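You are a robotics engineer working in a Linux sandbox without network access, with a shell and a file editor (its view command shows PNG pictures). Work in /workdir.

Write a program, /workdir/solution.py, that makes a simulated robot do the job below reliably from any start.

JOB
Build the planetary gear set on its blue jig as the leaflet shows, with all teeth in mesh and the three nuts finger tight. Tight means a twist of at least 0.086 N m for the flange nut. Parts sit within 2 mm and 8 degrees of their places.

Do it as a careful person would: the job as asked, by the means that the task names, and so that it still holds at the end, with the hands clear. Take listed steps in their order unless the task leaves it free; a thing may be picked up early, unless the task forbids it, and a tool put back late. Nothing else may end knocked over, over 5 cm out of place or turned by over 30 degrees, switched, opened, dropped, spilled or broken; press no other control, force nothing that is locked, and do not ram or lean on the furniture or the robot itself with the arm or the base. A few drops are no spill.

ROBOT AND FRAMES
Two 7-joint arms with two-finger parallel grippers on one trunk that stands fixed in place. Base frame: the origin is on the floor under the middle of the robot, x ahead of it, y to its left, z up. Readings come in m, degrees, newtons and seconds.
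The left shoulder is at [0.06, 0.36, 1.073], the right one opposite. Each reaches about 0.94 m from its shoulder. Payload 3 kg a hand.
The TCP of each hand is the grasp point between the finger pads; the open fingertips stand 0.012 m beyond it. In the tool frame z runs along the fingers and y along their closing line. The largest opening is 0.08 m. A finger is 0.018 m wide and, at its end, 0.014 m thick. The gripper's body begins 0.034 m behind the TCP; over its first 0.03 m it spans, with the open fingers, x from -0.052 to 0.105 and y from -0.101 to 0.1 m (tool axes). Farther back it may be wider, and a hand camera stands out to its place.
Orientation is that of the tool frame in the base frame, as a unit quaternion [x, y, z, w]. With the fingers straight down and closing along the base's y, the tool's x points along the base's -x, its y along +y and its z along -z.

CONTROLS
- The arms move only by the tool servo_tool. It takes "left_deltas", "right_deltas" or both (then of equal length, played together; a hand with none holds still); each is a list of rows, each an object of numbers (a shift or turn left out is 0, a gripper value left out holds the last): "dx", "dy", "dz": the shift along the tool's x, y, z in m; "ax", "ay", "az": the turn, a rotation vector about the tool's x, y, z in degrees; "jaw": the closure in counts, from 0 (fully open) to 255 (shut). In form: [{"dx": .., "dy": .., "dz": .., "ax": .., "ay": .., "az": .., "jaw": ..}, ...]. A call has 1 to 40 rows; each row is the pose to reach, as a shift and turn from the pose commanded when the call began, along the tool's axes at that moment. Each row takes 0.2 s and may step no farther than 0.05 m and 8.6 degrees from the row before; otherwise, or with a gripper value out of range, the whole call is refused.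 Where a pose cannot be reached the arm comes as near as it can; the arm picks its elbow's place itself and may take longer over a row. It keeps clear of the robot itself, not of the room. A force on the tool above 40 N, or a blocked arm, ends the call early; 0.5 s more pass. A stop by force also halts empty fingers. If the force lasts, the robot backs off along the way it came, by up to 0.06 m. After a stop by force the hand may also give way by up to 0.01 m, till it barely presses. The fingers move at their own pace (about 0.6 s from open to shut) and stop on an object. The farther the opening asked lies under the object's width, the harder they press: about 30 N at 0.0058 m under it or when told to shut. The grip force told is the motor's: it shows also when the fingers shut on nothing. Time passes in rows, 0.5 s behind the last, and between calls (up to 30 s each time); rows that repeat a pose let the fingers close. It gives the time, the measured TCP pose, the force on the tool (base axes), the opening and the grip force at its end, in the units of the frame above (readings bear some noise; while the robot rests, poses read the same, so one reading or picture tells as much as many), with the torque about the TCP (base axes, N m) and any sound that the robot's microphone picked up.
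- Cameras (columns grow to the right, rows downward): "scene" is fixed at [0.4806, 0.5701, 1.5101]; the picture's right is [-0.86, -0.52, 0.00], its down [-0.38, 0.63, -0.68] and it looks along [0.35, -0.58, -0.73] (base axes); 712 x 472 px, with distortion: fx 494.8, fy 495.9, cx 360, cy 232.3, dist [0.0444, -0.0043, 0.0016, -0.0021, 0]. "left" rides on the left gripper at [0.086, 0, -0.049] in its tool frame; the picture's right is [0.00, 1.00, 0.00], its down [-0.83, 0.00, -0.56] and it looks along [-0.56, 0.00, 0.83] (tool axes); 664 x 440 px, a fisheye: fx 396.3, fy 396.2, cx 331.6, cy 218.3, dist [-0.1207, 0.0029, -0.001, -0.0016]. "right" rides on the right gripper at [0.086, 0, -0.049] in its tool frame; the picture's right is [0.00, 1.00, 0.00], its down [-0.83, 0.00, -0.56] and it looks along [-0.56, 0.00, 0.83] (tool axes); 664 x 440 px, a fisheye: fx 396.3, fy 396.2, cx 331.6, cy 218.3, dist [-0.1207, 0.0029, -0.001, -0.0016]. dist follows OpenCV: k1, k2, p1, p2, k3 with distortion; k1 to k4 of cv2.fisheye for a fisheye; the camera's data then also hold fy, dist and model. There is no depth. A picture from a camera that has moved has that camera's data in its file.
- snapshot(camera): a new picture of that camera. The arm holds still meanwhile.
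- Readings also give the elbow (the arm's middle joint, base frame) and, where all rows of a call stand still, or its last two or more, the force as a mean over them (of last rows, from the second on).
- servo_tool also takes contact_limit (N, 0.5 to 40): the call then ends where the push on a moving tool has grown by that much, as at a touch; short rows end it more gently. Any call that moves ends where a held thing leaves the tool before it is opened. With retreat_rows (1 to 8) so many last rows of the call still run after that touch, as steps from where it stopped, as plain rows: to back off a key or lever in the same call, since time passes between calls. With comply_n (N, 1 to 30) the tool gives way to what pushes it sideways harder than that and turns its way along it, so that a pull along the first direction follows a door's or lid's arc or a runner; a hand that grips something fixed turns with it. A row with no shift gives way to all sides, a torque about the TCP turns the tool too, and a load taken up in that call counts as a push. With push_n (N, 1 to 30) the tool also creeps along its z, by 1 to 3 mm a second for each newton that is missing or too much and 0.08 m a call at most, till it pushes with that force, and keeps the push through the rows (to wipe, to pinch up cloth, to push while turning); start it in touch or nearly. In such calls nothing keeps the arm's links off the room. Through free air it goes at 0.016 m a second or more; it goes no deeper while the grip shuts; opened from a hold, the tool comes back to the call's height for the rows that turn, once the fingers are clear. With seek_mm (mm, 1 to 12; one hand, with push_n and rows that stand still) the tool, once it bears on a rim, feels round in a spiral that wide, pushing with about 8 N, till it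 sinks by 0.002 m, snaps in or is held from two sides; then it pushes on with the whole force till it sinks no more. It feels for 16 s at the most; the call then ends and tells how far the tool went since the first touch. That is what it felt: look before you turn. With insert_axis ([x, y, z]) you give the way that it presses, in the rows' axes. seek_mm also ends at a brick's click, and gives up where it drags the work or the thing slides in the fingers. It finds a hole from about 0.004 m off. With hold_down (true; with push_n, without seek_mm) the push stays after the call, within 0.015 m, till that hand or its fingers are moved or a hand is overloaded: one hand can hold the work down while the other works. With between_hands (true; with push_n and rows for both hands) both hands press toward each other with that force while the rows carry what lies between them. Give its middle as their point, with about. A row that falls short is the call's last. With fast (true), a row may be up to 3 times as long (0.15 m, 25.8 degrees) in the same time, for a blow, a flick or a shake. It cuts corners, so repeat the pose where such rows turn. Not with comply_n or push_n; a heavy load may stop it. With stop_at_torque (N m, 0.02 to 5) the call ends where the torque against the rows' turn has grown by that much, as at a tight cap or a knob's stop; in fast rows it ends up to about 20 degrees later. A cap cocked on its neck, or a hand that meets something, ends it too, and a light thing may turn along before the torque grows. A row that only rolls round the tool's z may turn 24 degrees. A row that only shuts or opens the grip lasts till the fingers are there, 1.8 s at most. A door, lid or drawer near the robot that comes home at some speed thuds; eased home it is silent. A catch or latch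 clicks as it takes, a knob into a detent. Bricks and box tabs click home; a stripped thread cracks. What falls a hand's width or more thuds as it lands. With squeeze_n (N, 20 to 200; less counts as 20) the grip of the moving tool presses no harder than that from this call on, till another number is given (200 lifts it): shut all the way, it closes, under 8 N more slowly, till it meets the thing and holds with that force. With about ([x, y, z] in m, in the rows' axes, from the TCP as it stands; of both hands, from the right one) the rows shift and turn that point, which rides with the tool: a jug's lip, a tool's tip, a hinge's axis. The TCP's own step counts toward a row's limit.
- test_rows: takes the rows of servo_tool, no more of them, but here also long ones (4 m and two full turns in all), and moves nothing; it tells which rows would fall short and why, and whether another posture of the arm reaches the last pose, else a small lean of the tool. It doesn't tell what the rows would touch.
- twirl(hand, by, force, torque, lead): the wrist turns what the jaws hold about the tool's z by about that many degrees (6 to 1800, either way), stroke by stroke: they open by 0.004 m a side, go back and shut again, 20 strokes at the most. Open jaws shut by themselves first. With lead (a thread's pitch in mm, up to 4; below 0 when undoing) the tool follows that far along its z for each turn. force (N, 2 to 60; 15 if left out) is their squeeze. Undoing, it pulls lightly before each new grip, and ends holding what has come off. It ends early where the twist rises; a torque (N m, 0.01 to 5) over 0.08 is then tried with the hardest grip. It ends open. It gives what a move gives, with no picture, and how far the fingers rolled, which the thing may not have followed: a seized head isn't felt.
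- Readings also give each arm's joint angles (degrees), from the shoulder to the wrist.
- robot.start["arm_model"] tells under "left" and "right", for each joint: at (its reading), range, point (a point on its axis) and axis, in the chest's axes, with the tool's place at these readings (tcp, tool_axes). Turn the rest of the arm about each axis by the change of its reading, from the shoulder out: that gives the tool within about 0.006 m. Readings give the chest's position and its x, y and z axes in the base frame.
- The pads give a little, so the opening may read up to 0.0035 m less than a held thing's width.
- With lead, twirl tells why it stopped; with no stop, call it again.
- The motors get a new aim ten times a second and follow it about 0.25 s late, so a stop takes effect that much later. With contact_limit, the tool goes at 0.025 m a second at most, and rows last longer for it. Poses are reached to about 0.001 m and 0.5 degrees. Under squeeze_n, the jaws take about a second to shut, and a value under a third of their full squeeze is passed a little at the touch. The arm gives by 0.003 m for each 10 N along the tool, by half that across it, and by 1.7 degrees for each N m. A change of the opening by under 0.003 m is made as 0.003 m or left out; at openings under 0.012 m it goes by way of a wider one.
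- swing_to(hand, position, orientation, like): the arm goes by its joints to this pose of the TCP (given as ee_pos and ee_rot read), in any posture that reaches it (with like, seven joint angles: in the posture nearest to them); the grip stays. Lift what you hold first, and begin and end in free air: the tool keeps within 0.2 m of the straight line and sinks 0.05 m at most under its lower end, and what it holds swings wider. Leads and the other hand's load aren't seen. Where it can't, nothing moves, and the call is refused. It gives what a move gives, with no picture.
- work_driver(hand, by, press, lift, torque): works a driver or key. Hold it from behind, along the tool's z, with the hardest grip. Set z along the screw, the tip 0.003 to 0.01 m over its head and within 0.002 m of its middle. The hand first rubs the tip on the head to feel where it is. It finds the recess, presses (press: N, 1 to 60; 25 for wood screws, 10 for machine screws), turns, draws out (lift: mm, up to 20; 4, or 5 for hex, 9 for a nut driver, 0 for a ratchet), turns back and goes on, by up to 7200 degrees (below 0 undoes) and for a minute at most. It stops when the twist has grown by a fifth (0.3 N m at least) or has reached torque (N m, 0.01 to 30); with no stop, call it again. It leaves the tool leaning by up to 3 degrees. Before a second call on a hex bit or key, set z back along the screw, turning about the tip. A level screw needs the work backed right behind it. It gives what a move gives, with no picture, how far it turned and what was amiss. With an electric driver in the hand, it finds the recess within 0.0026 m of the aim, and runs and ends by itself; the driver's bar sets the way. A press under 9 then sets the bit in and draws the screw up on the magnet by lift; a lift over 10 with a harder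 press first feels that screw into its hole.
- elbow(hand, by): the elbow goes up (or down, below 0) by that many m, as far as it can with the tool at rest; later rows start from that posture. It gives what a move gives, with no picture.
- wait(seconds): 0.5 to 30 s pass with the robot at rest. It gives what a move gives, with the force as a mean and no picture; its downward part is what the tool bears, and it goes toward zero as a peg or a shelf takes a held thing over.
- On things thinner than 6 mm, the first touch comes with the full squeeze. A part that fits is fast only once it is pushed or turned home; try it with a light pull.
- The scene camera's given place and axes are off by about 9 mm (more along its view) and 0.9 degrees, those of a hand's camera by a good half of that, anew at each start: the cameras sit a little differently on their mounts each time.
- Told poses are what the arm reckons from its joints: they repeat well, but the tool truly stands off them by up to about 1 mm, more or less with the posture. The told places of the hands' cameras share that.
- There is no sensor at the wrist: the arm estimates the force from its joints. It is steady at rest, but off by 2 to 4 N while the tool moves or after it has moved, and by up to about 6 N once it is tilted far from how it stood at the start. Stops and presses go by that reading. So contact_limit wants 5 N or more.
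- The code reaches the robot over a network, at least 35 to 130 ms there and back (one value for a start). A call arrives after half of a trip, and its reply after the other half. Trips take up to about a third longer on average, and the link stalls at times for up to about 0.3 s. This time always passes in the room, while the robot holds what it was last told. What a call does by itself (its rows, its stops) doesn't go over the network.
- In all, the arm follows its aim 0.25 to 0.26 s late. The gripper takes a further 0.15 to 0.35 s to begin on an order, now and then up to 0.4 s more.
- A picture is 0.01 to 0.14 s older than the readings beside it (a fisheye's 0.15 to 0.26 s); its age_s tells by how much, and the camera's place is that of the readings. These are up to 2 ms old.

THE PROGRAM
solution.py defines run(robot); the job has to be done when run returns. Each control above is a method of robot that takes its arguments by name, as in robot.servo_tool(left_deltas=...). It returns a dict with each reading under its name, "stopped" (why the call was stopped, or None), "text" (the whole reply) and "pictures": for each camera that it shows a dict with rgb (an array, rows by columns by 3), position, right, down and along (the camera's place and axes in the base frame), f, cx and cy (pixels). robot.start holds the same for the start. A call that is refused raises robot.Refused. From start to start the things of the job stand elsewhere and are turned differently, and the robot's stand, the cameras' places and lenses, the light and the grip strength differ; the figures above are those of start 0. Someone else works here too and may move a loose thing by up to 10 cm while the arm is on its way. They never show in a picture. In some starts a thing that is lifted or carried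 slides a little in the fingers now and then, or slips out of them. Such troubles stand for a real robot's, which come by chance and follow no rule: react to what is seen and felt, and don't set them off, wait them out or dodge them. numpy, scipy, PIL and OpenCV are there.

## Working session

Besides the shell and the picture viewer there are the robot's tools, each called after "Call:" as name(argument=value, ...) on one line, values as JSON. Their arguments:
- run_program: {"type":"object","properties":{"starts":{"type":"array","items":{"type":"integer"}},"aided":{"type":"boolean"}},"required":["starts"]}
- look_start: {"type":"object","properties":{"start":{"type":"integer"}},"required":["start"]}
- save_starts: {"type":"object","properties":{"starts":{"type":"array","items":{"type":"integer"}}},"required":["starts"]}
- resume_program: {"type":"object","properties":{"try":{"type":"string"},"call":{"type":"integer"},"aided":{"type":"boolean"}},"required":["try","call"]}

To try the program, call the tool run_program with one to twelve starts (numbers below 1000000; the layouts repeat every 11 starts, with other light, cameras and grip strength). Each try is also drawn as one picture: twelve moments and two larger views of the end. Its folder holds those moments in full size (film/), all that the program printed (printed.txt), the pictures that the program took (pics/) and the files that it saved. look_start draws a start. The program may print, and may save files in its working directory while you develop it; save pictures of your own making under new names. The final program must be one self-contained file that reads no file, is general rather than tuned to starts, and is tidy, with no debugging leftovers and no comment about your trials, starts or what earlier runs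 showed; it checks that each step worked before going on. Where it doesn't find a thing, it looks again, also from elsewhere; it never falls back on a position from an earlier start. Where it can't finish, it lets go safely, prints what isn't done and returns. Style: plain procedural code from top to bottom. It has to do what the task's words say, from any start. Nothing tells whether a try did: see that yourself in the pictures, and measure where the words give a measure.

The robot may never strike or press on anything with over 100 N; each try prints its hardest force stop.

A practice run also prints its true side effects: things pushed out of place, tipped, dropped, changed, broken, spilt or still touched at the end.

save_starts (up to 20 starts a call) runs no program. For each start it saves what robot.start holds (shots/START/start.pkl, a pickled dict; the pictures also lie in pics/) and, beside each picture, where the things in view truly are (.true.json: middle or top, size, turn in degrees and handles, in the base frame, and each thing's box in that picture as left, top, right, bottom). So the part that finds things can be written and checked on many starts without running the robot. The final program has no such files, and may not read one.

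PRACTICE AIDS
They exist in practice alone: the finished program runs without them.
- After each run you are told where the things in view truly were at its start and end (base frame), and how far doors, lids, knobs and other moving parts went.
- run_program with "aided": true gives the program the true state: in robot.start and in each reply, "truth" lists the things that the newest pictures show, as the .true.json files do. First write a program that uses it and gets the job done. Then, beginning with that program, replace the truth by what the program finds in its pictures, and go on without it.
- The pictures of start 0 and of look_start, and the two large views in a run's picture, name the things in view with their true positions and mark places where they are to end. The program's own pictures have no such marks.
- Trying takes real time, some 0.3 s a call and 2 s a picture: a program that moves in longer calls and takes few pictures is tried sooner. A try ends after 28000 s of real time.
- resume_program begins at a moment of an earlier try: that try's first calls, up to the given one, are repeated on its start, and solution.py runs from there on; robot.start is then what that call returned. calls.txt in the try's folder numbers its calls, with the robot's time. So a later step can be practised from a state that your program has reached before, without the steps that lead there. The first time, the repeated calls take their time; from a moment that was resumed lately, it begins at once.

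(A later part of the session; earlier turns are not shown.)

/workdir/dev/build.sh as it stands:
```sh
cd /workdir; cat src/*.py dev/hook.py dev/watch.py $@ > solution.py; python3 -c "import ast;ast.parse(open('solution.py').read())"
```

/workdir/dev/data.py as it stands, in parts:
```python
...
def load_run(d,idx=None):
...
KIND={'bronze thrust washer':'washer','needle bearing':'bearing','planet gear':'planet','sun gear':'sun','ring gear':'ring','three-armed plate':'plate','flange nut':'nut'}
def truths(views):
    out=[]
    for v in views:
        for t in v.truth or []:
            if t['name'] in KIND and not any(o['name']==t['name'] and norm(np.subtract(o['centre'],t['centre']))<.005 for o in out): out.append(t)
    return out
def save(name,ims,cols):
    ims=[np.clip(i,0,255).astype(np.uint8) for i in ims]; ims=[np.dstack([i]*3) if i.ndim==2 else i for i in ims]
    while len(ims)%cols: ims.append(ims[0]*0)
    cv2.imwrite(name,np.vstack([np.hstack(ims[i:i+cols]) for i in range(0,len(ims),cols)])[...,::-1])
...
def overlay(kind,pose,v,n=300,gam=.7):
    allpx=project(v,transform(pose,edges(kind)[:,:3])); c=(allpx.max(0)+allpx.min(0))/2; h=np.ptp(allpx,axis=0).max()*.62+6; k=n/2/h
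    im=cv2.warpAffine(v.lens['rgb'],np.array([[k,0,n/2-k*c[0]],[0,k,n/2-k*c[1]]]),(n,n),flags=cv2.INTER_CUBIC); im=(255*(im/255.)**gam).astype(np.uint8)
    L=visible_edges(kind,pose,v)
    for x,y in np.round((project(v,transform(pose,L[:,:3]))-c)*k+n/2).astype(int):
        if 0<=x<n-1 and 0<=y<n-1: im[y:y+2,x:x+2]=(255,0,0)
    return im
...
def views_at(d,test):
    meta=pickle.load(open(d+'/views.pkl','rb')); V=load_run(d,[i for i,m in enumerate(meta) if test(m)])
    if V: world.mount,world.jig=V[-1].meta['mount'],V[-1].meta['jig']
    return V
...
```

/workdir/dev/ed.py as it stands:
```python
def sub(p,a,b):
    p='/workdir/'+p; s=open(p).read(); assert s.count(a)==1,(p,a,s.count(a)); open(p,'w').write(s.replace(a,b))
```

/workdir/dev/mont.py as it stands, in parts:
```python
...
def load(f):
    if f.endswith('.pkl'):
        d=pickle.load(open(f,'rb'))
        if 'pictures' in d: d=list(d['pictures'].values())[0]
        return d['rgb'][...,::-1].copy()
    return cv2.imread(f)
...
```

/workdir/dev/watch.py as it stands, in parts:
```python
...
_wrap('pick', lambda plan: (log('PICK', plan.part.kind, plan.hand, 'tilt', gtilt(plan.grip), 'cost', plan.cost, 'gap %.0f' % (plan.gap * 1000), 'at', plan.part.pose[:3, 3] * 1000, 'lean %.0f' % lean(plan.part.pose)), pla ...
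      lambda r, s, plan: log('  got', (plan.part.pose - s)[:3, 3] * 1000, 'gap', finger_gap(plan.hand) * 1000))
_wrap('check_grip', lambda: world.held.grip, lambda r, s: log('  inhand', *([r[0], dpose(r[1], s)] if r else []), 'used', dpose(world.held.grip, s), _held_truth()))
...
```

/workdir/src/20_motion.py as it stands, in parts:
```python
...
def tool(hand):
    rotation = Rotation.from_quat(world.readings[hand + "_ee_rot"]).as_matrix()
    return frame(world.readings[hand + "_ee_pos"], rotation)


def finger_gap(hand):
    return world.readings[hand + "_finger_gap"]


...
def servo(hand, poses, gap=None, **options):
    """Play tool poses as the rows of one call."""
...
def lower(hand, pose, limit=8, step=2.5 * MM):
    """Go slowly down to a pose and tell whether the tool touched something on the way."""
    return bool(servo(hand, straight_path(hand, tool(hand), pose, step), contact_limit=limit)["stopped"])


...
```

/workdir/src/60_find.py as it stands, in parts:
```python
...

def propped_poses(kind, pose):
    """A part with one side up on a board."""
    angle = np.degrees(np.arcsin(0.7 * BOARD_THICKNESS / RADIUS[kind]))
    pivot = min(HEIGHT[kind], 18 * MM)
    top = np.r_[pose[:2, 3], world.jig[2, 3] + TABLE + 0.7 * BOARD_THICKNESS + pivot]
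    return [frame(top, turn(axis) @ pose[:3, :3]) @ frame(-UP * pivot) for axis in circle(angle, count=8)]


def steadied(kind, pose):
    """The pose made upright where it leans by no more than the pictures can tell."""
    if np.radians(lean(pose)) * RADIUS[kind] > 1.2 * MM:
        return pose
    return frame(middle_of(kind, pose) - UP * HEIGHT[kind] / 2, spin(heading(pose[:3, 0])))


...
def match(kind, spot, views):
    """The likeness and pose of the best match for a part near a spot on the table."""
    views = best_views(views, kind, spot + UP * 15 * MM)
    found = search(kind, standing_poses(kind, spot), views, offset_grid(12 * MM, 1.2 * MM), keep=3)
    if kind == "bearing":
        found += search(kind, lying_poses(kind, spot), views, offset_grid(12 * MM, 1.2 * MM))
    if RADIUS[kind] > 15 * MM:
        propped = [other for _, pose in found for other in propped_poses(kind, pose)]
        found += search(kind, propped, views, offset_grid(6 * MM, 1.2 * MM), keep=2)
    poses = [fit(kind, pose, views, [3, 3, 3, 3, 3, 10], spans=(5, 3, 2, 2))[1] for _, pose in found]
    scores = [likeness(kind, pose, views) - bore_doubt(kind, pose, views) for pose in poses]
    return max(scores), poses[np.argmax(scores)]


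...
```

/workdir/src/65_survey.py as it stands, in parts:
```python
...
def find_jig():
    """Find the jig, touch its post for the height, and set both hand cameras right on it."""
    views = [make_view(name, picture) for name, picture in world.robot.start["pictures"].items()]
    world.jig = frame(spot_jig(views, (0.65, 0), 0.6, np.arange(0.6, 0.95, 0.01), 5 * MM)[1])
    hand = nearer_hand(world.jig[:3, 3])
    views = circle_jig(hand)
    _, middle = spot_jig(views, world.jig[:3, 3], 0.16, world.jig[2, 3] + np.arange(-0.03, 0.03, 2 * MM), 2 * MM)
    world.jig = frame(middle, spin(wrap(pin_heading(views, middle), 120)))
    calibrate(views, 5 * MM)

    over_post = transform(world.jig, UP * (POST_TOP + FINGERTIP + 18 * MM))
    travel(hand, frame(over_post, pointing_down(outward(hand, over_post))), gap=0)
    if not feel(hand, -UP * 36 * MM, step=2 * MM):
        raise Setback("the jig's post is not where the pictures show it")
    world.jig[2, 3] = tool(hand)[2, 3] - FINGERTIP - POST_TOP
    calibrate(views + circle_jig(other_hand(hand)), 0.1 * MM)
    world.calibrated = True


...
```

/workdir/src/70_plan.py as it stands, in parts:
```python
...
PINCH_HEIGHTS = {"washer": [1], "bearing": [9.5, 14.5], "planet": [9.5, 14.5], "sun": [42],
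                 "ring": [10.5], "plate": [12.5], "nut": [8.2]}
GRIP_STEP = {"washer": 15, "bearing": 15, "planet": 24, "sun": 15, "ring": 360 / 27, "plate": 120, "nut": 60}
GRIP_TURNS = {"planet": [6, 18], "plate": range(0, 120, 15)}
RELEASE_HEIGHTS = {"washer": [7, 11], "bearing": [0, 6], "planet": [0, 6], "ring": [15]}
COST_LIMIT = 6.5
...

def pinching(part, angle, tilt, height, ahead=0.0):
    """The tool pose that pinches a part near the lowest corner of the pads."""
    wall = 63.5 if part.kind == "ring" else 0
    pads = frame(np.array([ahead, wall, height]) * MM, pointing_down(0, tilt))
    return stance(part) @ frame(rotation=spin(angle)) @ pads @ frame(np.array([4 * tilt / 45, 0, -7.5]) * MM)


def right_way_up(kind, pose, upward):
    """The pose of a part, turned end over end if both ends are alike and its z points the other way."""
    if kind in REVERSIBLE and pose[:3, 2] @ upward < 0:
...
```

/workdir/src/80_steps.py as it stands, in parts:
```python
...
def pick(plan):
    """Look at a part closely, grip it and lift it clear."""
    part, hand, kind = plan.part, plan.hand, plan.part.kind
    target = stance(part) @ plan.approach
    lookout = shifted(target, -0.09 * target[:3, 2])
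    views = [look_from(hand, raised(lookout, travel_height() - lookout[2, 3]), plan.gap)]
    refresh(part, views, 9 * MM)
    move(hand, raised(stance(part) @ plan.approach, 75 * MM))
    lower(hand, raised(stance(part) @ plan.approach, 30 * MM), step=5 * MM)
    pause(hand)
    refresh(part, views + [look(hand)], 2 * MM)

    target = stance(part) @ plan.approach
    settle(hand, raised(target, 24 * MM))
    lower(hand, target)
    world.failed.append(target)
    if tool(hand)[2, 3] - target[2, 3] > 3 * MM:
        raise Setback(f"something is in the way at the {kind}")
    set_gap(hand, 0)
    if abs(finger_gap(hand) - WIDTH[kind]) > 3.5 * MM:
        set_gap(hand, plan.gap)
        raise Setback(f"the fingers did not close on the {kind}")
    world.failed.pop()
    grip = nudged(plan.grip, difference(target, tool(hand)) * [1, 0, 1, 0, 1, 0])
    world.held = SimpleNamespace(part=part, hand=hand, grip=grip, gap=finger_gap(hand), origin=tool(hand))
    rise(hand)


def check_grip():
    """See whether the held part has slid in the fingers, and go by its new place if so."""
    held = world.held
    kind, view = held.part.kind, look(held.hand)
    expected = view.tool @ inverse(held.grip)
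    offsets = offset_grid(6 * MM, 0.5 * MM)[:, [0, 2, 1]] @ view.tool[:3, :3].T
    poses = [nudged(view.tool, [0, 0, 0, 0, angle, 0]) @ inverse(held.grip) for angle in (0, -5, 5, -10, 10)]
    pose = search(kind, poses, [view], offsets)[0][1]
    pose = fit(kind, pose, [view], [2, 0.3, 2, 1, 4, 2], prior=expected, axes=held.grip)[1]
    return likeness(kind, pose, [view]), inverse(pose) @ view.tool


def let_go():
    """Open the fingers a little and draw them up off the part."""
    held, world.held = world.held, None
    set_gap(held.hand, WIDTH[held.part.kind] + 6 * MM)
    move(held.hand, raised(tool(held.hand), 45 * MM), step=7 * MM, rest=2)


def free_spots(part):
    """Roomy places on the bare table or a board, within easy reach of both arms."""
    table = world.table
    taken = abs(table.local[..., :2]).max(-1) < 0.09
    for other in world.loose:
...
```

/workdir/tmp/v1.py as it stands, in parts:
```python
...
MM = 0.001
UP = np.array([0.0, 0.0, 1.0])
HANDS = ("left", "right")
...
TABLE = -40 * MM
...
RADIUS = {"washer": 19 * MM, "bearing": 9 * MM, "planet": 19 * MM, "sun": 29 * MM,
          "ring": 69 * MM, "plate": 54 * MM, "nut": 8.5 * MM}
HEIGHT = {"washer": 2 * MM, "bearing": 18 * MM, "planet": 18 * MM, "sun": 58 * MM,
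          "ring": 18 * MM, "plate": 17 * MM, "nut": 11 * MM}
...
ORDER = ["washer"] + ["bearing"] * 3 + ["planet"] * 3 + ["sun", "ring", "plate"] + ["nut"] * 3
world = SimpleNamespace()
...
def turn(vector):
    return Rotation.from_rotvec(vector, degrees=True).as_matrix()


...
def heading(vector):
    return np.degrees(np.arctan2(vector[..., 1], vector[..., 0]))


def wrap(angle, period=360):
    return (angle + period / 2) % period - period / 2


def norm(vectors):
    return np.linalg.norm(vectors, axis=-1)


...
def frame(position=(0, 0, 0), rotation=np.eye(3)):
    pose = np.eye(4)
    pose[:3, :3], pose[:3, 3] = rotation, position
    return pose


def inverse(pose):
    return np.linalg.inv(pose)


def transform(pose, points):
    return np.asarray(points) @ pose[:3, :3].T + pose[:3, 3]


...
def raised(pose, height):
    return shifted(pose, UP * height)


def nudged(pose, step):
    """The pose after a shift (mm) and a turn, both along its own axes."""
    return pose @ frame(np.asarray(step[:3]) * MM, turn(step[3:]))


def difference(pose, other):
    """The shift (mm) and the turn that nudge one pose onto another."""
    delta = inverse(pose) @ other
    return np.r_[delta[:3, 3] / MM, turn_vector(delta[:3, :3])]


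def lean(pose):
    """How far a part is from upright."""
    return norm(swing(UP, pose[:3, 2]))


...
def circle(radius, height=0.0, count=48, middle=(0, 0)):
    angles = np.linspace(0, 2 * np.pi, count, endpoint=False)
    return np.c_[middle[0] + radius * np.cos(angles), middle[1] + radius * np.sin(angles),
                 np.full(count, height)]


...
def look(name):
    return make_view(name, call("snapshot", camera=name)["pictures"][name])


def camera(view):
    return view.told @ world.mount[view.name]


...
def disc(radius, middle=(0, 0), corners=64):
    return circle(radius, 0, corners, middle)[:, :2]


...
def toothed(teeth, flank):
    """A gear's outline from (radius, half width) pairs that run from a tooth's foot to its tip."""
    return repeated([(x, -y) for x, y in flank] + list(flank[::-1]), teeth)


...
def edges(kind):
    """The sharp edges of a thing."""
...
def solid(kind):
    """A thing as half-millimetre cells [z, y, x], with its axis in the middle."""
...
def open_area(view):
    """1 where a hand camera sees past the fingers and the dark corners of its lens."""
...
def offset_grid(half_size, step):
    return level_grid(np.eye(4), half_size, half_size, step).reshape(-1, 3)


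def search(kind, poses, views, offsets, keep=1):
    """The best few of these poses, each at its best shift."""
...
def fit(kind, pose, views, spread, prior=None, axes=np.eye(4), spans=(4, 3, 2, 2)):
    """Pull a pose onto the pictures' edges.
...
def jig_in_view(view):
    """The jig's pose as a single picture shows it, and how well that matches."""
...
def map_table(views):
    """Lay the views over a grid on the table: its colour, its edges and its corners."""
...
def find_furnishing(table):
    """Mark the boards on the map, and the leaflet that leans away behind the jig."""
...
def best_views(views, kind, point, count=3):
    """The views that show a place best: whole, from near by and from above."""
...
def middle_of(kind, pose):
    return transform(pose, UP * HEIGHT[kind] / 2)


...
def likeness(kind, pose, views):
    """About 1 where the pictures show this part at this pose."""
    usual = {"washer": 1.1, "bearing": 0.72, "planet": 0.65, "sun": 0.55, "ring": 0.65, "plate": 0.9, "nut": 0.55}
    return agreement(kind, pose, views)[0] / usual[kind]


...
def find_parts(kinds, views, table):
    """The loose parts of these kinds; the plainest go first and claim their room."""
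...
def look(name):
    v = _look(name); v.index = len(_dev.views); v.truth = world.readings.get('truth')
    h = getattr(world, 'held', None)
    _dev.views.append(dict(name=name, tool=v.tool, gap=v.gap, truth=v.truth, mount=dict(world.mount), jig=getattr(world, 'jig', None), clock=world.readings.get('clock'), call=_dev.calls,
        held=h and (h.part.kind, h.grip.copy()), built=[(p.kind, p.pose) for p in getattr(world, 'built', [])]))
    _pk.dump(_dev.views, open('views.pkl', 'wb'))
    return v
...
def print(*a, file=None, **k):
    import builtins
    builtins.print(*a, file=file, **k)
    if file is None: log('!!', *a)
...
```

```bash
cd /workdir; python3 dev/sum.py runs/020* | cut -c1-150 | awk '/^==/{n=0} n++<14'
```

```text
== 020_start24 layout 2
planet 200|323 seek
planet 200|323 in [ 1.6 -0.1 -2.3] up 0
444|660 END built 13 tight 3 real 611 seeks 3
== 020_start25 layout 3
149|252 PICK bearing right tilt 19 cost 3.98 gap 53 at [854.6 -84.6 739.5] lean 0
308|505 !! Setback: the ring slipped out of the fingers.
361|587 !! Setback: the ring slipped out of the fingers.
415|671 !! Setback: the ring slipped out of the fingers.
471|757 !! Setback: the ring slipped out of the fingers.
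527|836 !! Setback: the ring slipped out of the fingers.
583|916 !! Setback: the ring slipped out of the fingers.
636|994 !! Setback: the ring slipped out of the fingers.
692|1071 !! Setback: the ring slipped out of the fingers.
733|1125 !! Not done: put on the ring, put on the plate, put on the nut, put on the nut, put on the nut, tighten a nut, tighten a nut, tighten a nut.
733|1125 END built 8 tight 0 real 1023 seeks 0
== 020_start26 layout 4
bearing 118|189 inhand 0.99 [-2.3 0. 1.1 0.2 -3.4 0.2]  true[-0.9 -0.3 -2.7] y-110.0 t0
bearing 148|236 inhand 0.81 [-2. -0.1 1.6 0.2 -3.4 0.1]  true[-0.5 -0. -3. ] y-32.0 t0
158|253 PICK bearing left tilt -27 cost 12.34 gap 51 at [870.2 73.5 740.6] lean 0
170|289 !! Setback: something is in the way at the bearing.
209|329 PICK bearing left tilt -20 cost 5.69 gap 78 at [869.7 74. 741.3] lean 0
planet 251|419 inhand 0.98 [-2.1 -0. 1. -0.1 0.7 -0.3]  true[-0.7 0.5 -2.7] y-168.0 t0
ring 374|616 inhand 0.30 [ 3. -0.3 0.1 -0.4 0.4 0.9]  true[ -1.9 0.4 -16.8] y46.0 t12
nut 431|697 inhand 0.78 [-0.7 0.2 0.6 -0.3 -1.9 -0.1]  true[-0.5 0.6 -2.8] y-121.0 t1
497|786 END built 13 tight 3 real 753 seeks 4
== 020_start27 layout 5
159|256 PICK bearing left tilt 66 cost 5.15 gap 26 at [651.4 19.6 750. ] lean 92
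sun 304|488 seek
460|714 END built 13 tight 3 real 680 seeks 6
== 020_start28 layout 6
washer 99|172 in [-0.4 0.2 -3.4] up 7
120|201 !! Setback: the bearing slipped out of the fingers.
224|365 PICK bearing left tilt 22 cost 4.93 gap 26 at [684.2 151.6 752.5] lean 0
234|380 !! Setback: something is in the way at the bearing.
277|428 survey 10 of 10 min 0.62
277|428 PICK bearing left tilt -25 cost 1.66 gap 56 at [684.4 151.2 750.9] lean 0
ring 440|685 inhand 0.64 [-1.6 0. 0.9 -0.8 0.8 -0.2]  true[ 1.4 -1.5 -5. ] y-40.0 t4
449|700 seat ring 0.20 [0. 1.8 0.2 1.6] true[ 1.3 -0.9 10.9] y-41.0 t9
453|705 seat ring 0.29 [1.5 0.1 1.1 1.2] true[ 1.3 -0.9 10.9] y-41.0 t9
457|710 seat ring 0.24 [-0. 1.4 -1. 6.4] true[ 1.3 -0.9 10.9] y-41.0 t9
457|710 !! Setback: the ring is not on its seat.
501|758 survey 4 of 5 min 0.85
501|758 !! Setback: no ring is in sight.
== 020_start29 layout 7
93|158 seat washer 0.49 [ 0.4 1.1 -0. 0.6] true[-0.2 0.6 0.1] y-45.0 t0
330|528 seat ring 0.17 [ 1.1 -0.2 0.2 2.9] true[ 3.8 -1.4 10.1] y46.0 t9
334|532 seat ring 0.23 [1.3 0.4 0.2 1.7] true[ 3.8 -1.4 10.1] y46.0 t9
338|538 seat ring 0.18 [ 1.4 1.4 -0.2 4.5] true[ 3.8 -1.4 10.1] y46.0 t9
338|538 !! Setback: the ring is not on its seat.
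376|578 survey 4 of 5 min 0.86
376|578 !! Setback: no ring is in sight.
413|641 survey 4 of 5 min 0.88
413|641 !! Setback: no ring is in sight.
450|703 survey 4 of 5 min 0.89
450|703 !! Setback: no ring is in sight.
487|764 survey 4 of 5 min 0.87
487|764 !! Setback: no ring is in sight.
== 020_start30 layout 8
452|690 END built 13 tight 3 real 620 seeks 5
== 020_start31 layout 9
65|95 survey 11 of 13 min 0.61
washer 81|148 inhand 0.93 [-1. 0.2 -0.1 -0.2 0.3 0.1]  true[-1.1 -2.5 0.3] y-89.0 t0
washer 85|156 in [ 1. 2.9 -1. ] up 7
121|208 PICK bearing left tilt 12 cost 1.77 gap 71 at [870.8 174.8 741.4] lean 0
152|280 PICK bearing left tilt 80 cost 9.78 gap 77 at [858.2 134.3 747.1] lean 88
173|325 SETDOWN [675.8 -35. 757. ] lean 90
173|325 PICK bearing right tilt -45 cost 5.44 gap 26 at [675.8 -35. 757. ] lean 90
bearing 192|357 inhand 0.63 [-0.9 0.3 -1.2 -0.5 6.1 0.4]  true[ 0.2 -0.7 -1.8] y-107.0 t179
217|402 SETDOWN [668.2 -32.1 748. ] lean 0
244|446 !! Setback: no planet is in sight.
283|489 survey 7 of 8 min 0.70
314|562 !! Setback: no planet is in sight.
352|601 survey 7 of 7 min 0.62
== 020_start32 layout 10
87|149 SETDOWN [ 577.1 -182.5 740.5] lean 0
99|168 !! Setback: something is in the way at the washer.
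151|259 !! Setback: something is in the way at the washer.
203|342 !! Setback: something is in the way at the washer.
256|417 !! Setback: something is in the way at the washer.
307|513 !! Setback: something is in the way at the washer.
360|597 !! Setback: something is in the way at the washer.
411|671 !! Setback: something is in the way at the washer.
416|682 !! Not done: put on the washer, put on the bearing, put on the bearing, put on the bearing, put on the planet, put on the planet, put on the p
416|682 END built 0 tight 0 real 627 seeks 0
== 020_start33 layout 0
washer 81|139 inhand 0.84 [-1. 0.2 -0.3 -0.1 -0.1 0. ]  true[-0.3 -2.2 2.5] y-61.0 t0
92|154 seat washer 0.48 [-0.7 0.3 -0.4 0.4] true[-0.3 -0.1 0.9] y-62.0 t0
100|165 !! Setback: the bearing is no longer where it was.
204|314 PICK bearing left tilt 71 cost 5.14 gap 26 at [646.9 25.4 747.8] lean 87
bearing 238|378 in [ 0.9 -0.4 4.2] up 0
375|587 seat ring 0.21 [ 1.7 -1.6 0.8 4. ] true[ 1.7 -3.1 10.9] y46.0 t8
379|591 seat ring 0.24 [ 1.8 -0.8 -0.2 1.2] true[ 1.7 -3.1 10.9] y46.0 t8
383|596 seat ring 0.25 [-0.9 -1.5 0.1 1.8] true[ 1.7 -3.1 10.9] y46.0 t8
383|596 !! Setback: the ring is not on its seat.
421|637 survey 4 of 5 min 0.93
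421|637 !! Setback: no ring is in sight.
458|697 survey 4 of 5 min 0.90
458|697 !! Setback: no ring is in sight.
```

```bash
cd /workdir
for s in 24 25 26 27 28 29 30 31 33; do echo -n "$s "; grep ' jig' runs/020_start$s/log.txt | cut -d' ' -f3- | tr '\n' ' '; grep -B3 -A5 -m1 'PICK ring' runs/020_start$s/log.txt | sed -E 's/ +/ /g; s/^[0-9|]+ //; s/used \[[^]]*\]//; s/seat planet [0-9.]+ \[.* ([-0-9.]+) ?\] true.* y([-0-9]+).*/p\1(\2)/; s/ cost.*lean/ lean/; s/inhand.*true/hand/; s/seat ring.*true/end/; s/PICK ring//' | tr '\n' ' '; echo; done; grep -E '^30[3-9] ' runs/020_start25/trace.txt | cut -c1-150
```

```text
24 [760.  114.7 780. ] -0.08 p20.(-3) p0.5(-71) p-0.4(-168)  left tilt 0 lean 5 got [-0.5 -0.8 0.2] gap 10.10 hand[-1.8 0.4 -3.2] y-112.0 t3 in [ 0.6 -0.3 0. ] up 15 end[ 0. -0.7 -0. ] y-110.0 t0 PICK plate left tilt 0 lean 0 
25 [760.   14.8 779.7] -0.27 p-1.2(97) p0.8(145) p1.1(-119)  left tilt 0 lean 6 !! Setback: the ring slipped out of the fingers. survey 5 of 5 min 0.98 p-0.2(97) p0.8(145) p1.(-119) 
26 [760.2  14.8 781.5] -0.16 p4.(-163) p5.3(172) p4.5(100)  right tilt 0 lean 5 got [-0.4 -0. 0.6] gap 10.90 hand[ -1.9 0.4 -16.8] y46.0 t12 in [-0.4 0.2 -0.8] up 15 end[-0.2 -0.8 -1.5] y45.0 t0 PICK plate left tilt 8 lean 0 
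27 [760.   15.  779.9] -0.31 p20.9(22) p21.7(-50) p22.(-146)  left tilt 0 lean 5 got [ 0. -0.2 -0.2] gap 9.90 hand[-0.9 0.8 -1.2] y21.0 t2 in [ 0.4 -0.7 1.7] up 15 end[-0. -0. 0.1] y22.0 t0 PICK plate left tilt 0 lean 0 
28 [760.7 179.9 780.1] -44.67 p2.1(75) p-0.3(123) p-0.3(170)  left tilt 0 lean 0 got [0.2 0.5 0.3] gap 10.20 hand[ 1.4 -1.5 -5. ] y-40.0 t4 in [0.1 0.1 0.6] up 15 end[ 1.3 -0.9 10.9] y-41.0 t9 end[ 1.3 -0.9 10.9] y-41.0 t9 
29 [760.2  14.4 779.9] -0.26 p-0.7(73) p-0.2(24) p-0.4(47)  left tilt 0 lean 7 got [-0.2 -0.2 0.7] gap 10.00 hand[ 3.1 -0.9 -1.5] y46.0 t2 in [ 0.6 0.1 -0. ] up 15 end[ 3.8 -1.4 10.1] y46.0 t9 end[ 3.8 -1.4 10.1] y46.0 t9 
30 [760.3  14.9 779.7] -0.07 p-1.2(-25) p2.1(-166) p-0.3(-168)  left tilt 0 lean 6 got [-1. -0.1 1.2] gap 10.10 hand[ 0.3 -0.9 -1.4] y18.0 t1 in [ 0.5 -0.5 1.1] up 15 end[-0.3 0.1 0.3] y17.0 t0 PICK plate left tilt -8 lean 0 
31 [760.2 114.6 780. ] -0.78 p-1.2(-145) p-0.1(24) p-0.4(143)  left tilt 0 lean 0 got [-0.5 1. 0.2] gap 9.90 hand[-1.2 0.5 -0.2] y-32.0 t1 in [0.2 0.2 1.1] up 15 seat ring 0.94 [-1. 1.1 -0.1 0. ]  PICK plate left tilt 8 lean 6 
33 [760.3  65.1 779.1] -0.41 p0.6(26) p1.3(97) p1.(-72)  left tilt 0 lean 0 got [0. 0.3 0.6] gap 10.10 hand[ 2.4 -1.4 -1.4] y47.0 t1 in [-0.1 -0.2 -0.6] up 15 end[ 1.7 -3.1 10.9] y46.0 t8 end[ 1.7 -3.1 10.9] y46.0 t8 
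303 497.3 servo l 2  [665.7 223.1 794.3] F [0.6 0.4 0.7] M -0.06 gap 19.0 
304 498.3 servo l 2  [665.4 224.  794.4] F [0.3 0.3 0.3] M -0.02 gap 19.0 
305 501.0 servo l 10 {'contact_limit': 8} [666.3 223.6 769. ] F [-0.2  0.   0.1] M 0.10 gap 19.0 
306 502.4 servo l 2  [666.5 223.7 769.2] F [0.1 0.9 0.4] M 0.05 gap 9.9 
307 503.8 servo l 4  [666.  223.3 790.7] F [ 0.9  0.5 -5.1] M -0.04 gap 11.4 
309 505.9 servo l 1  [666.3 223.8 889.8] F [0.  0.7 0.7] M -0.11 gap 0.0 
```

```bash
cd /workdir; cat > tmp/ring.py <<'EOF'
exec(open('dev/data.py').read())
ims=[]
for d in sys.argv[1:]:
    V=views_at(d,lambda m:m['held'] and m['held'][0]=='ring')
    for v in V[:1]:
        v.blockers=[]
        g=v.meta['held'][1]; exp=v.tool@inverse(g); t=[t for t in v.truth if t['name']=='ring gear'][0]; R=v.tool[:3,:3]
        side=np.sign(inverse(g)[1,3])
        poses=[nudged(v.tool,[0,0,0,-side*a,b,c])@inverse(g) for a in (0,3,6,9,12) for b in (-2,0,2) for c in np.arange(-4,4.1,1)]
        offs=offset_grid(3*MM,.75*MM)[:,[0,2,1]]@R.T
        best=max([fit('ring',p,[v],[2,.5,2,5,2,3],prior=exp,axes=g) for _,p in search('ring',poses,[v],offs,keep=3)],key=lambda e:e[0])
        p=best[1]
        print(d[-2:],'%.2f'%likeness('ring',p,[v]),'open',(t['centre']-middle_of('ring',exp))@R*1000,'fit',(t['centre']-middle_of('ring',p))@R*1000,'step',difference(exp@g,p@g),'tilt',t['tilt'],'yaw err %.1f %.1f'%(wrap(t['yaw']-heading(exp[:3,0]),360/54),wrap(t['yaw']-heading(p[:3,0]),360/54)))
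        ims.append(overlay('ring',p,v,n=500))
save('tmp/m.png',ims[:3],3)
EOF
python3 tmp/ring.py runs/020_start{29,26,33,24,27,28,30,31} runs/017*
```

```text
29 0.86 open [-3.2  0.5  1.5] fit [-0.9  0.5  0.6] step [ 0.5 -0.3 -0.7 -1.5  0.4 -2.6] tilt 2 yaw err 3.0 0.4
26 0.33 open [-0.8  1.9 16.8] fit [-7.2  2.1 20.5] step [ 2.6  0.1 -0.2  3.2  2.   3.2] tilt 12 yaw err 1.5 -2.0
33 0.78 open [-2.8 -0.3  1.4] fit [-0.4 -0.6 -0. ] step [ 0.4  0.1  0.2 -1.1  0.5 -2.6] tilt 1 yaw err -2.9 1.2
24 0.84 open [ 1.8 -0.3  3.2] fit [-0.2 -0.4  0.4] step [ 0.1 -0.3  0.5 -2.1  1.1  1.6] tilt 3 yaw err -1.8 -0.2
27 1.12 open [1.1 0.4 1.2] fit [-1.3  0.2  0.8] step [ 0.2 -0.1 -1.2 -1.5  0.9  1.9] tilt 2 yaw err -1.8 0.2
28 0.67 open [-1.9  0.7  5. ] fit [0.5 0.5 2.1] step [-2.3  0.   1.2 -1.4  0.6 -0.3] tilt 4 yaw err 1.6 1.3
30 0.77 open [-0.6 -0.7  1.4] fit [ 0.1 -0.2  0.5] step [ 0.4 -0.7 -0.2 -1.   0.2 -1.1] tilt 1 yaw err 1.0 -0.1
31 0.88 open [ 1.4 -0.   0.2] fit [-1.1  0.1 -0.3] step [ 0.8 -0.3 -0.8 -1.1  0.7  1.4] tilt 1 yaw err -1.0 0.4
22 0.89 open [ 0.6 -0.   2.6] fit [-1.8 -0.4  1.1] step [ 0.1  0.1  0.  -1.3  1.5  1.9] tilt 2 yaw err -1.3 0.5
23 0.96 open [-1.6  0.1  2. ] fit [-0.7  0.1  0.8] step [ 0.1 -0.3 -0.5 -1.5  0.  -1. ] tilt 2 yaw err 1.0 0.1
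```

View /workdir/tmp/m.png

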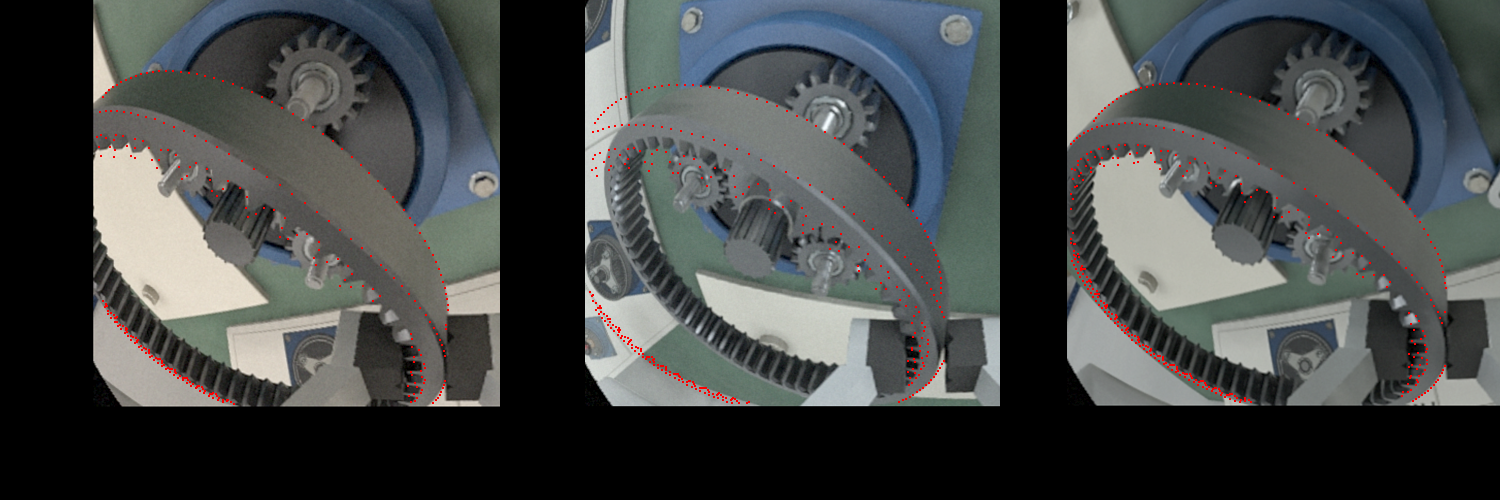

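```bash
cd /workdir; cat > tmp/ring2.py <<'EOF'
exec(open('dev/data.py').read())
D=[]
for d in sys.argv[1:]:
    v=views_at(d,lambda m:m['held'] and m['held'][0]=='ring')[0]; v.blockers=[]; open_area(v); v.told=camera(v)
    g=v.meta['held'][1]; exp=v.tool@inverse(g); t=[t for t in v.truth if t['name']=='ring gear'][0]; R=v.tool[:3,:3]
    world.mount={n:np.eye(4) for n in HANDS}
    side=np.sign(inverse(g)[1,3])
    poses=[nudged(v.tool,[0,0,0,side*a,b,c])@inverse(g) for a in (1,3,6,9,12) for b in (-2,0,2) for c in np.arange(-4,4.1,1)]
    p=max([fit('ring',p,[v],[2,.5,2,5,2,3],prior=exp,axes=g) for _,p in search('ring',poses,[v],offset_grid(3*MM,.75*MM)[:,[0,2,1]]@R.T,keep=3)],key=lambda e:e[0])[1]
    D.append((v,g,exp,t,p))
def ev(x,show=False):
    globals()['layers']=lambda k:[(disc(x[0]),[toothed(54,[(x[1],x[2]),(x[3],x[4])])],0,18)]; edges.cache_clear(); solid.cache_clear()
    S=[];E=[]
    for v,g,exp,t,p in D:
        s,q=fit('ring',p,[v],[2,.5,2,5,2,3],prior=exp,axes=g); S.append(s); E.append(np.r_[(t['centre']-middle_of('ring',q))@v.tool[:3,:3]*1000,wrap(t['yaw']-heading(q[:3,0]),360/54)])
    if show: print(x,'%.3f'%np.mean(S),np.mean(E,0),np.std(E,0),np.array(S)*10)
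    return np.mean(S)
x=np.array([68.7,63.6,1.9,58.7,.4]); b=ev(x,1)
for st in (.6,.3):
    for i in range(5):
        for sg in (1,-1):
            while True:
                y=x.copy(); y[i]+=sg*st; c=ev(y)
                if c<=b or y[4]<.1: break
                x,b=y,c
ev(x,1)
EOF
python3 tmp/ring2.py runs/020_start{29,26,33,24,27,28,30,31} runs/017*
```

```text
[68.7 63.6  1.9 58.7  0.4] 0.603 [-0.4 -0.   0.6  0.3] [0.8 0.3 0.8 0.5] [6.  5.1 5.2 6.5 7.4 6.2 5.4 5.7 6.4 6.5]
[68.4 63.6  2.2 61.7  0.4] 0.750 [-0.7 -0.1  0.6  0.2] [0.8 0.3 0.8 0.6] [7.3 7.4 6.7 7.9 8.3 7.4 6.9 7.1 7.9 8. ]
```

```bash
cd /workdir; for s in 26 33 25; do grep -m1 "contact_limit': 6" runs/020_start$s/trace.txt | cut -c1-120; done; grep -E '^(11[7-9]|12[01]) ' runs/020_start28/trace.txt | cut -c1-130; grep -h "PICK bearing" runs/020_start28/log.txt | head -3; python3 - <<'EOF'
exec(open('/workdir/dev/ed.py').read())
sub('src/70_plan.py','"ring": [10.5], "plate"','"ring": [6, 10.5], "plate"')
sub('src/70_plan.py','GRIP_TURNS = {"planet": [6, 18], ','GRIP_TURNS = {"planet": [6, 18], "ring": [360 / 108], ')
sub('src/70_plan.py','"ring": [15]}','"ring": [15, 16.5]}')
sub('src/70_plan.py','''    wall = 63.5 if part.kind == "ring" else 0
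''','''    wall = 63.5 if part.kind == "ring" else 0
    corner = 4.8 * np.cos(np.radians(tilt)) + (9 - 4 * abs(tilt) / 45) * np.sin(np.radians(abs(tilt)))
    if lies_flat(part):
        height, ahead = corner, -5 * np.sign(tilt)
    elif part.kind != "washer":
        height = max(height, corner + 1.2)
''')
sub('src/70_plan.py','''def pinching(''','''def lies_flat(part):
    """Whether this is the washer, off its peg, so that only the very fingertips can get at it."""
    return part.kind == "washer" and part.pose[2, 3] < world.jig[2, 3] + TABLE + 13 * MM


def pinching(''')
sub('src/80_steps.py','''    lower(hand, target)
    world.failed''','''    lower(hand, raised(target, -3 * MM * lies_flat(part)))
    world.failed''')
sub('dev/watch.py',"finger_gap(plan.hand) * 1000))","finger_gap(plan.hand) * 1000, 'N', world.readings[plan.hand + '_grasp_force']))")
p='/workdir/src/80_steps.py'; s=open(p).read()
a=s.index('def check_grip('); b=s.index('def let_go')
s=s[:a]+'''def check_grip():
    """See whether the held part has slid or sagged in the fingers, and go by its new place if so."""
    held = world.held
    kind, view = held.part.kind, look(held.hand)
    view.blockers = []
    expected = view.tool @ inverse(held.grip)
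    if kind == "ring":
        side = np.sign(inverse(held.grip)[1, 3])
        turns = [(side * sag, pitch, yaw) for sag in (1, 3, 6, 9, 12) for pitch in (-2, 0, 2) for yaw in range(-4, 5)]
        spread = [1, 0.5, 1, 5, 2, 3]
    else:
        turns = [(0, pitch, 0) for pitch in (0, -5, 5, -10, 10)]
        spread = [2, 0.3, 2, 1, 4, 2]
    poses = [nudged(view.tool, (0, 0, 0) + angles) @ inverse(held.grip) for angles in turns]
    offsets = offset_grid(6 * MM, 0.6 * MM)[:, [0, 2, 1]] @ view.tool[:3, :3].T
    fits = [fit(kind, pose, [view], spread, expected, held.grip) for _, pose in search(kind, poses, [view], offsets, 3)]
    pose = max(fits, key=lambda entry: entry[0])[1]
    if kind == "ring" and likeness(kind, pose, [view]) > 0.5:
        held.grip = inverse(pose) @ view.tool
    return likeness(kind, pose, [view]), inverse(pose) @ view.tool


'''+s[b:]
open(p,'w').write(s)
EOF
cat > tmp/t.py <<'EOF'
exec(open('dev/data.py').read())
world.jig=frame([0,0,.04]); p=SimpleNamespace(kind='washer',pose=np.eye(4))
for t in (0,8,-15,30): print(t,transform(pinching(p,0,t,1),[[.009,0,.0123],[-.009,0,.0123]]).ravel()*1000)
EOF
python3 tmp/t.py; ls runs/020_start25 | grep -E 'cp_2[6-9]'; ls runs/020_start32 | grep -E 'cp_8'
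```

```text
16 35.1 servo l 18 {'contact_limit': 6} [760.2  15.1 806.8] F [-1.5 -0.4  1.1] M 0.05 gap 0.0 stopped in row 11 (left ha
15 34.0 servo l 18 {'contact_limit': 6} [760.9  65.3 804.4] F [ 1.3 -1.1  2.4] M -0.04 gap 0.0 stopped in row 9 (left ha
15 35.5 servo l 18 {'contact_limit': 6} [759.6  15.6 805. ] F [0.1 0.9 0.3] M 0.08 gap 0.0 stopped in row 14 (left hand)
117 196.5 servo l 2  [383.9  36.8 756.5] F [-1.7 -1.4 -0.7] M 0.06 gap 17.4 
118 197.9 servo l 4  [384.4  36.6 777.8] F [-0.4 -1.5 -1.7] M -0.11 gap 17.4 
119 199.4 servo l 5  [383.5  37.  889.7] F [-0.1 -2.4 -1.5] M 0.04 gap 17.4 
121 206.3 servo l 22  [679.4 325.  900.2] F [-1.7 -1.1 -0.2] M -0.04 gap 80.1 
102|176 PICK bearing left tilt 8 cost 0.45 gap 26 at [383.7  36.6 739.1] lean 0
163|248 PICK bearing left tilt 8 cost 0.46 gap 26 at [513.4  74.8 747.5] lean 0
192|322 PICK bearing left tilt -8 cost 2.41 gap 26 at [789.4  48.8 740.8] lean 0
0 [-9.  0. -0.  9.  0.  0.]
8 [-15.3   0.    2.5   2.5   0.   -0. ]
-15 [-1.2  0.  -0.  16.2  0.   4.7]
30 [-17.5   0.    9.   -1.9   0.    0. ]
cp_261.pkl
cp_28.pkl
cp_288.pkl
cp_87.pkl
```

```bash
cd /workdir; python3 - <<'EOF'
exec(open('/workdir/dev/ed.py').read())
sub('src/65_survey.py','''    world.jig[2, 3] = tool''','''    servo(hand, [tool(hand)] * 3, push_n=7, hold_down=True)
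    world.jig[2, 3] = tool''')
p='/workdir/src/60_find.py'; s=open(p).read()
a=s.index('def propped_poses('); b=s.index('def steadied')
s=s[:a]+'''def propped_poses(kind, pose, floor):
    """A part with one side up on a board or on another part."""
    pivot, poses = min(HEIGHT[kind], 18 * MM), []
    for lift in (5.6 * MM, 10 * MM):
        top, angle = np.r_[pose[:2, 3], floor + lift + pivot], np.degrees(np.arcsin(lift / RADIUS[kind]))
        poses += [frame(top, turn(axis) @ pose[:3, :3]) @ frame(-UP * pivot) for axis in circle(angle, count=8)]
    return poses


'''+s[b:]
s=s.replace("propped_poses(kind, pose)]","propped_poses(kind, pose, spot[2])]")
s+='''

def find_on_jig(kind, views):
    """A part that lies askew on the jig, as a list of one or none."""
    spots = offset_grid(48 * MM, 24 * MM)
    spots = transform(world.jig, spots[norm(spots) < 0.085 - RADIUS[kind]])
    taken = [part.pose[:3, 3] for part in world.built if part.kind == kind]
    matches = [match(kind, spot + UP * 6 * MM * (kind == "nut"), views) for spot in spots]
    matches = [(score, pose) for score, pose in matches
               if score > 0.6 and all(norm((place - pose[:3, 3])[:2]) > 12 * MM for place in taken)]
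    return [SimpleNamespace(kind=kind, pose=steadied(kind, pose), score=score)
            for score, pose in sorted(matches, key=lambda entry: -entry[0])[:1]]
'''
open(p,'w').write(s)
EOF
cat > tmp/onjig.py <<'EOF'
exec(open('dev/data.py').read())
for s,lo,hi in ((28,450,457),(29,331,338),(33,376,383)):
    V=views_at(f'runs/020_start{s}',lambda m:lo<m['call']<=hi); t0=time.time()
    t=[t for t in V[0].truth if t['name']=='ring gear'][0]
    sc,p=match('ring',world.jig[:3,3],V); print(s,len(V),'%.2f'%sc,(t['centre']-middle_of('ring',p))*1000,t['tilt'],'%.1f'%lean(p),'%.1fs'%(time.time()-t0))
EOF
python3 tmp/onjig.py
```

```text
28 2 0.67 [-0.6 -0.1  0.7] 9 8.7 1.6s
29 2 0.89 [ 1.  -0.1 -0.5] 9 8.5 1.6s
33 2 1.10 [-0.8 -0.4  1.5] 8 7.7 1.6s
```

```bash
cd /workdir; cat > tmp/sv.py <<'EOF'
exec(open('dev/data.py').read())
def first_survey(d):
    meta=pickle.load(open(d+'/views.pkl','rb')); V=load_run(d,range(10,28)); world.mount,world.jig=V[-1].meta['mount'],V[-1].meta['jig']; return V
if __name__=='__main__':
  for d in sys.argv[1:]:
    V=first_survey(d); t0=time.time(); T=map_table(V); find_furnishing(T); P=find_parts(ORDER,V,T); print(d[-2:],'%.0fs'%(time.time()-t0),end=' '); ims=[]
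    for t in truths(V):
        k=KIND[t['name']]; c=np.array(t['centre']); ps=[p for p in P if p.kind==k and norm(middle_of(k,p.pose)-c)<(.015 if k=='plate' else .005)]
        if ps: print(k[:3],'%.2f'%ps[0].score,end=' '); continue
        sc,p=match(k,np.r_[c[:2],.74],V); print('MISS',k,c*1000,'%.2f'%sc,(middle_of(k,p)-c)*1000,end=' '); ims+=[overlay(k,p,v,n=250) for v in best_views(V,k,c)]
    print()
    if ims: save('tmp/m.png',ims,6)
EOF
python3 tmp/sv.py runs/020_start31
```

```text
31 63s was 0.86 MISS bearing [871. 175. 749.] 0.95 [-0.7 -0.1  2. ] pla 0.80 bea 0.91 MISS planet [ 648. -119.  757.] 0.50 [-1.7  0.2  0.4] bea 0.61 MISS planet [ 683. -245.  749.] 0.53 [-0.5  3.  -0.6] sun 0.99 rin 0.82 pla 0.81 nut 1.01 nut 0.94 nut 0.90 
```

View /workdir/tmp/m.png

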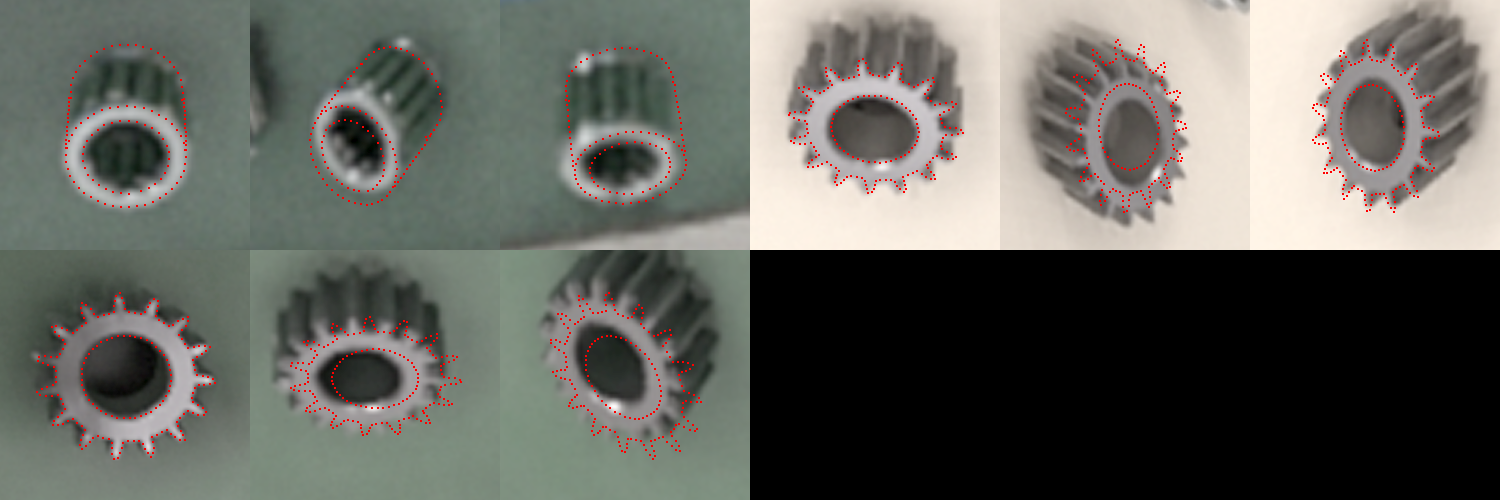

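```bash
cd /workdir; cat > tmp/t.py <<'EOF'
exec(open('dev/data.py').read())
for s in (31,28,30):
    d=f'runs/020_start{s}'; V=load_run(d,range(28))
    for h in HANDS:
        W=[v for v in V if v.name==h]; print(s,h,'age %.2f'%np.mean([v.lens['age_s'] for v in W]),'ptp',np.ptp([(v.lens['position']-v.told[:3,3])*1000 for v in W],axis=0),'mount',difference(np.eye(4),V[-1].meta['mount'][h]))
    world.mount,world.jig=V[-1].meta['mount'],V[-1].meta['jig']
    if s==31:
      for v in V[:10]:
        sc,p=jig_in_view(v); print('  ',v.name[0],'%.2f'%sc,difference(world.jig,p))
EOF
python3 tmp/t.py; sed -n '27,33p' runs/020_start31/calls.txt | tr '\n' ';'
```

```text
31 left age 0.24 ptp [0.7 0.7 0.8] mount [ 2.   2.4 -3.4  0.   0.2  0.7]
31 right age 0.23 ptp [0.7 0.5 1. ] mount [-0.3 -1.3 -0.8 -0.1 -0.   0.9]
   l 1.01 [ 0.2 -0.6 -0.   0.  -0.1  0.1]
   l 1.01 [ 0.2 -0.1  0.3  0.3  0.1  0.1]
   l 1.00 [-0.2 -0.  -0.4  0.1 -0.1 -0. ]
   l 0.99 [ 0.1 -0.   0.1  0.2 -0.2  0.1]
   l 1.01 [ 0.3 -0.4 -0.3  0.1  0.1  0.1]
   r 1.01 [ 0.   0.2 -0.1  0.2  0.1  0. ]
   r 1.02 [-0.6  0.  -0.3  0.1  0.1  0. ]
   r 0.99 [-0.2  0.3 -0.1  0.1  0.1 -0.1]
   r 1.03 [ 0.2  0.4  0.4  0.3 -0.2 -0.2]
   r 1.01 [-0.1  0.  -0.   0.2 -0.3 -0.1]
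28 left age 0.22 ptp [0.4 0.4 1.3] mount [ 3.4 -2.7  4.   0.3  0.4 -0.1]
28 right age 0.24 ptp [0.7 0.7 0.7] mount [-0.8  0.1 -1.6  0.1  0.1 -0.4]
30 left age 0.17 ptp [0.7 0.4 0.7] mount [-2.4  2.1 -8.4  0.1 -0.2 -0.2]
30 right age 0.19 ptp [0.7 0.6 0.5] mount [ 2.1  6.4  3.4 -0.5 -0.4  0.6]
27 55.7 s servo_tool;28 55.7 s snapshot;29 61.7 s servo_tool;30 61.7 s snapshot;31 63.5 s servo_tool;32 63.5 s snapshot;33 64.9 s servo_tool;
```

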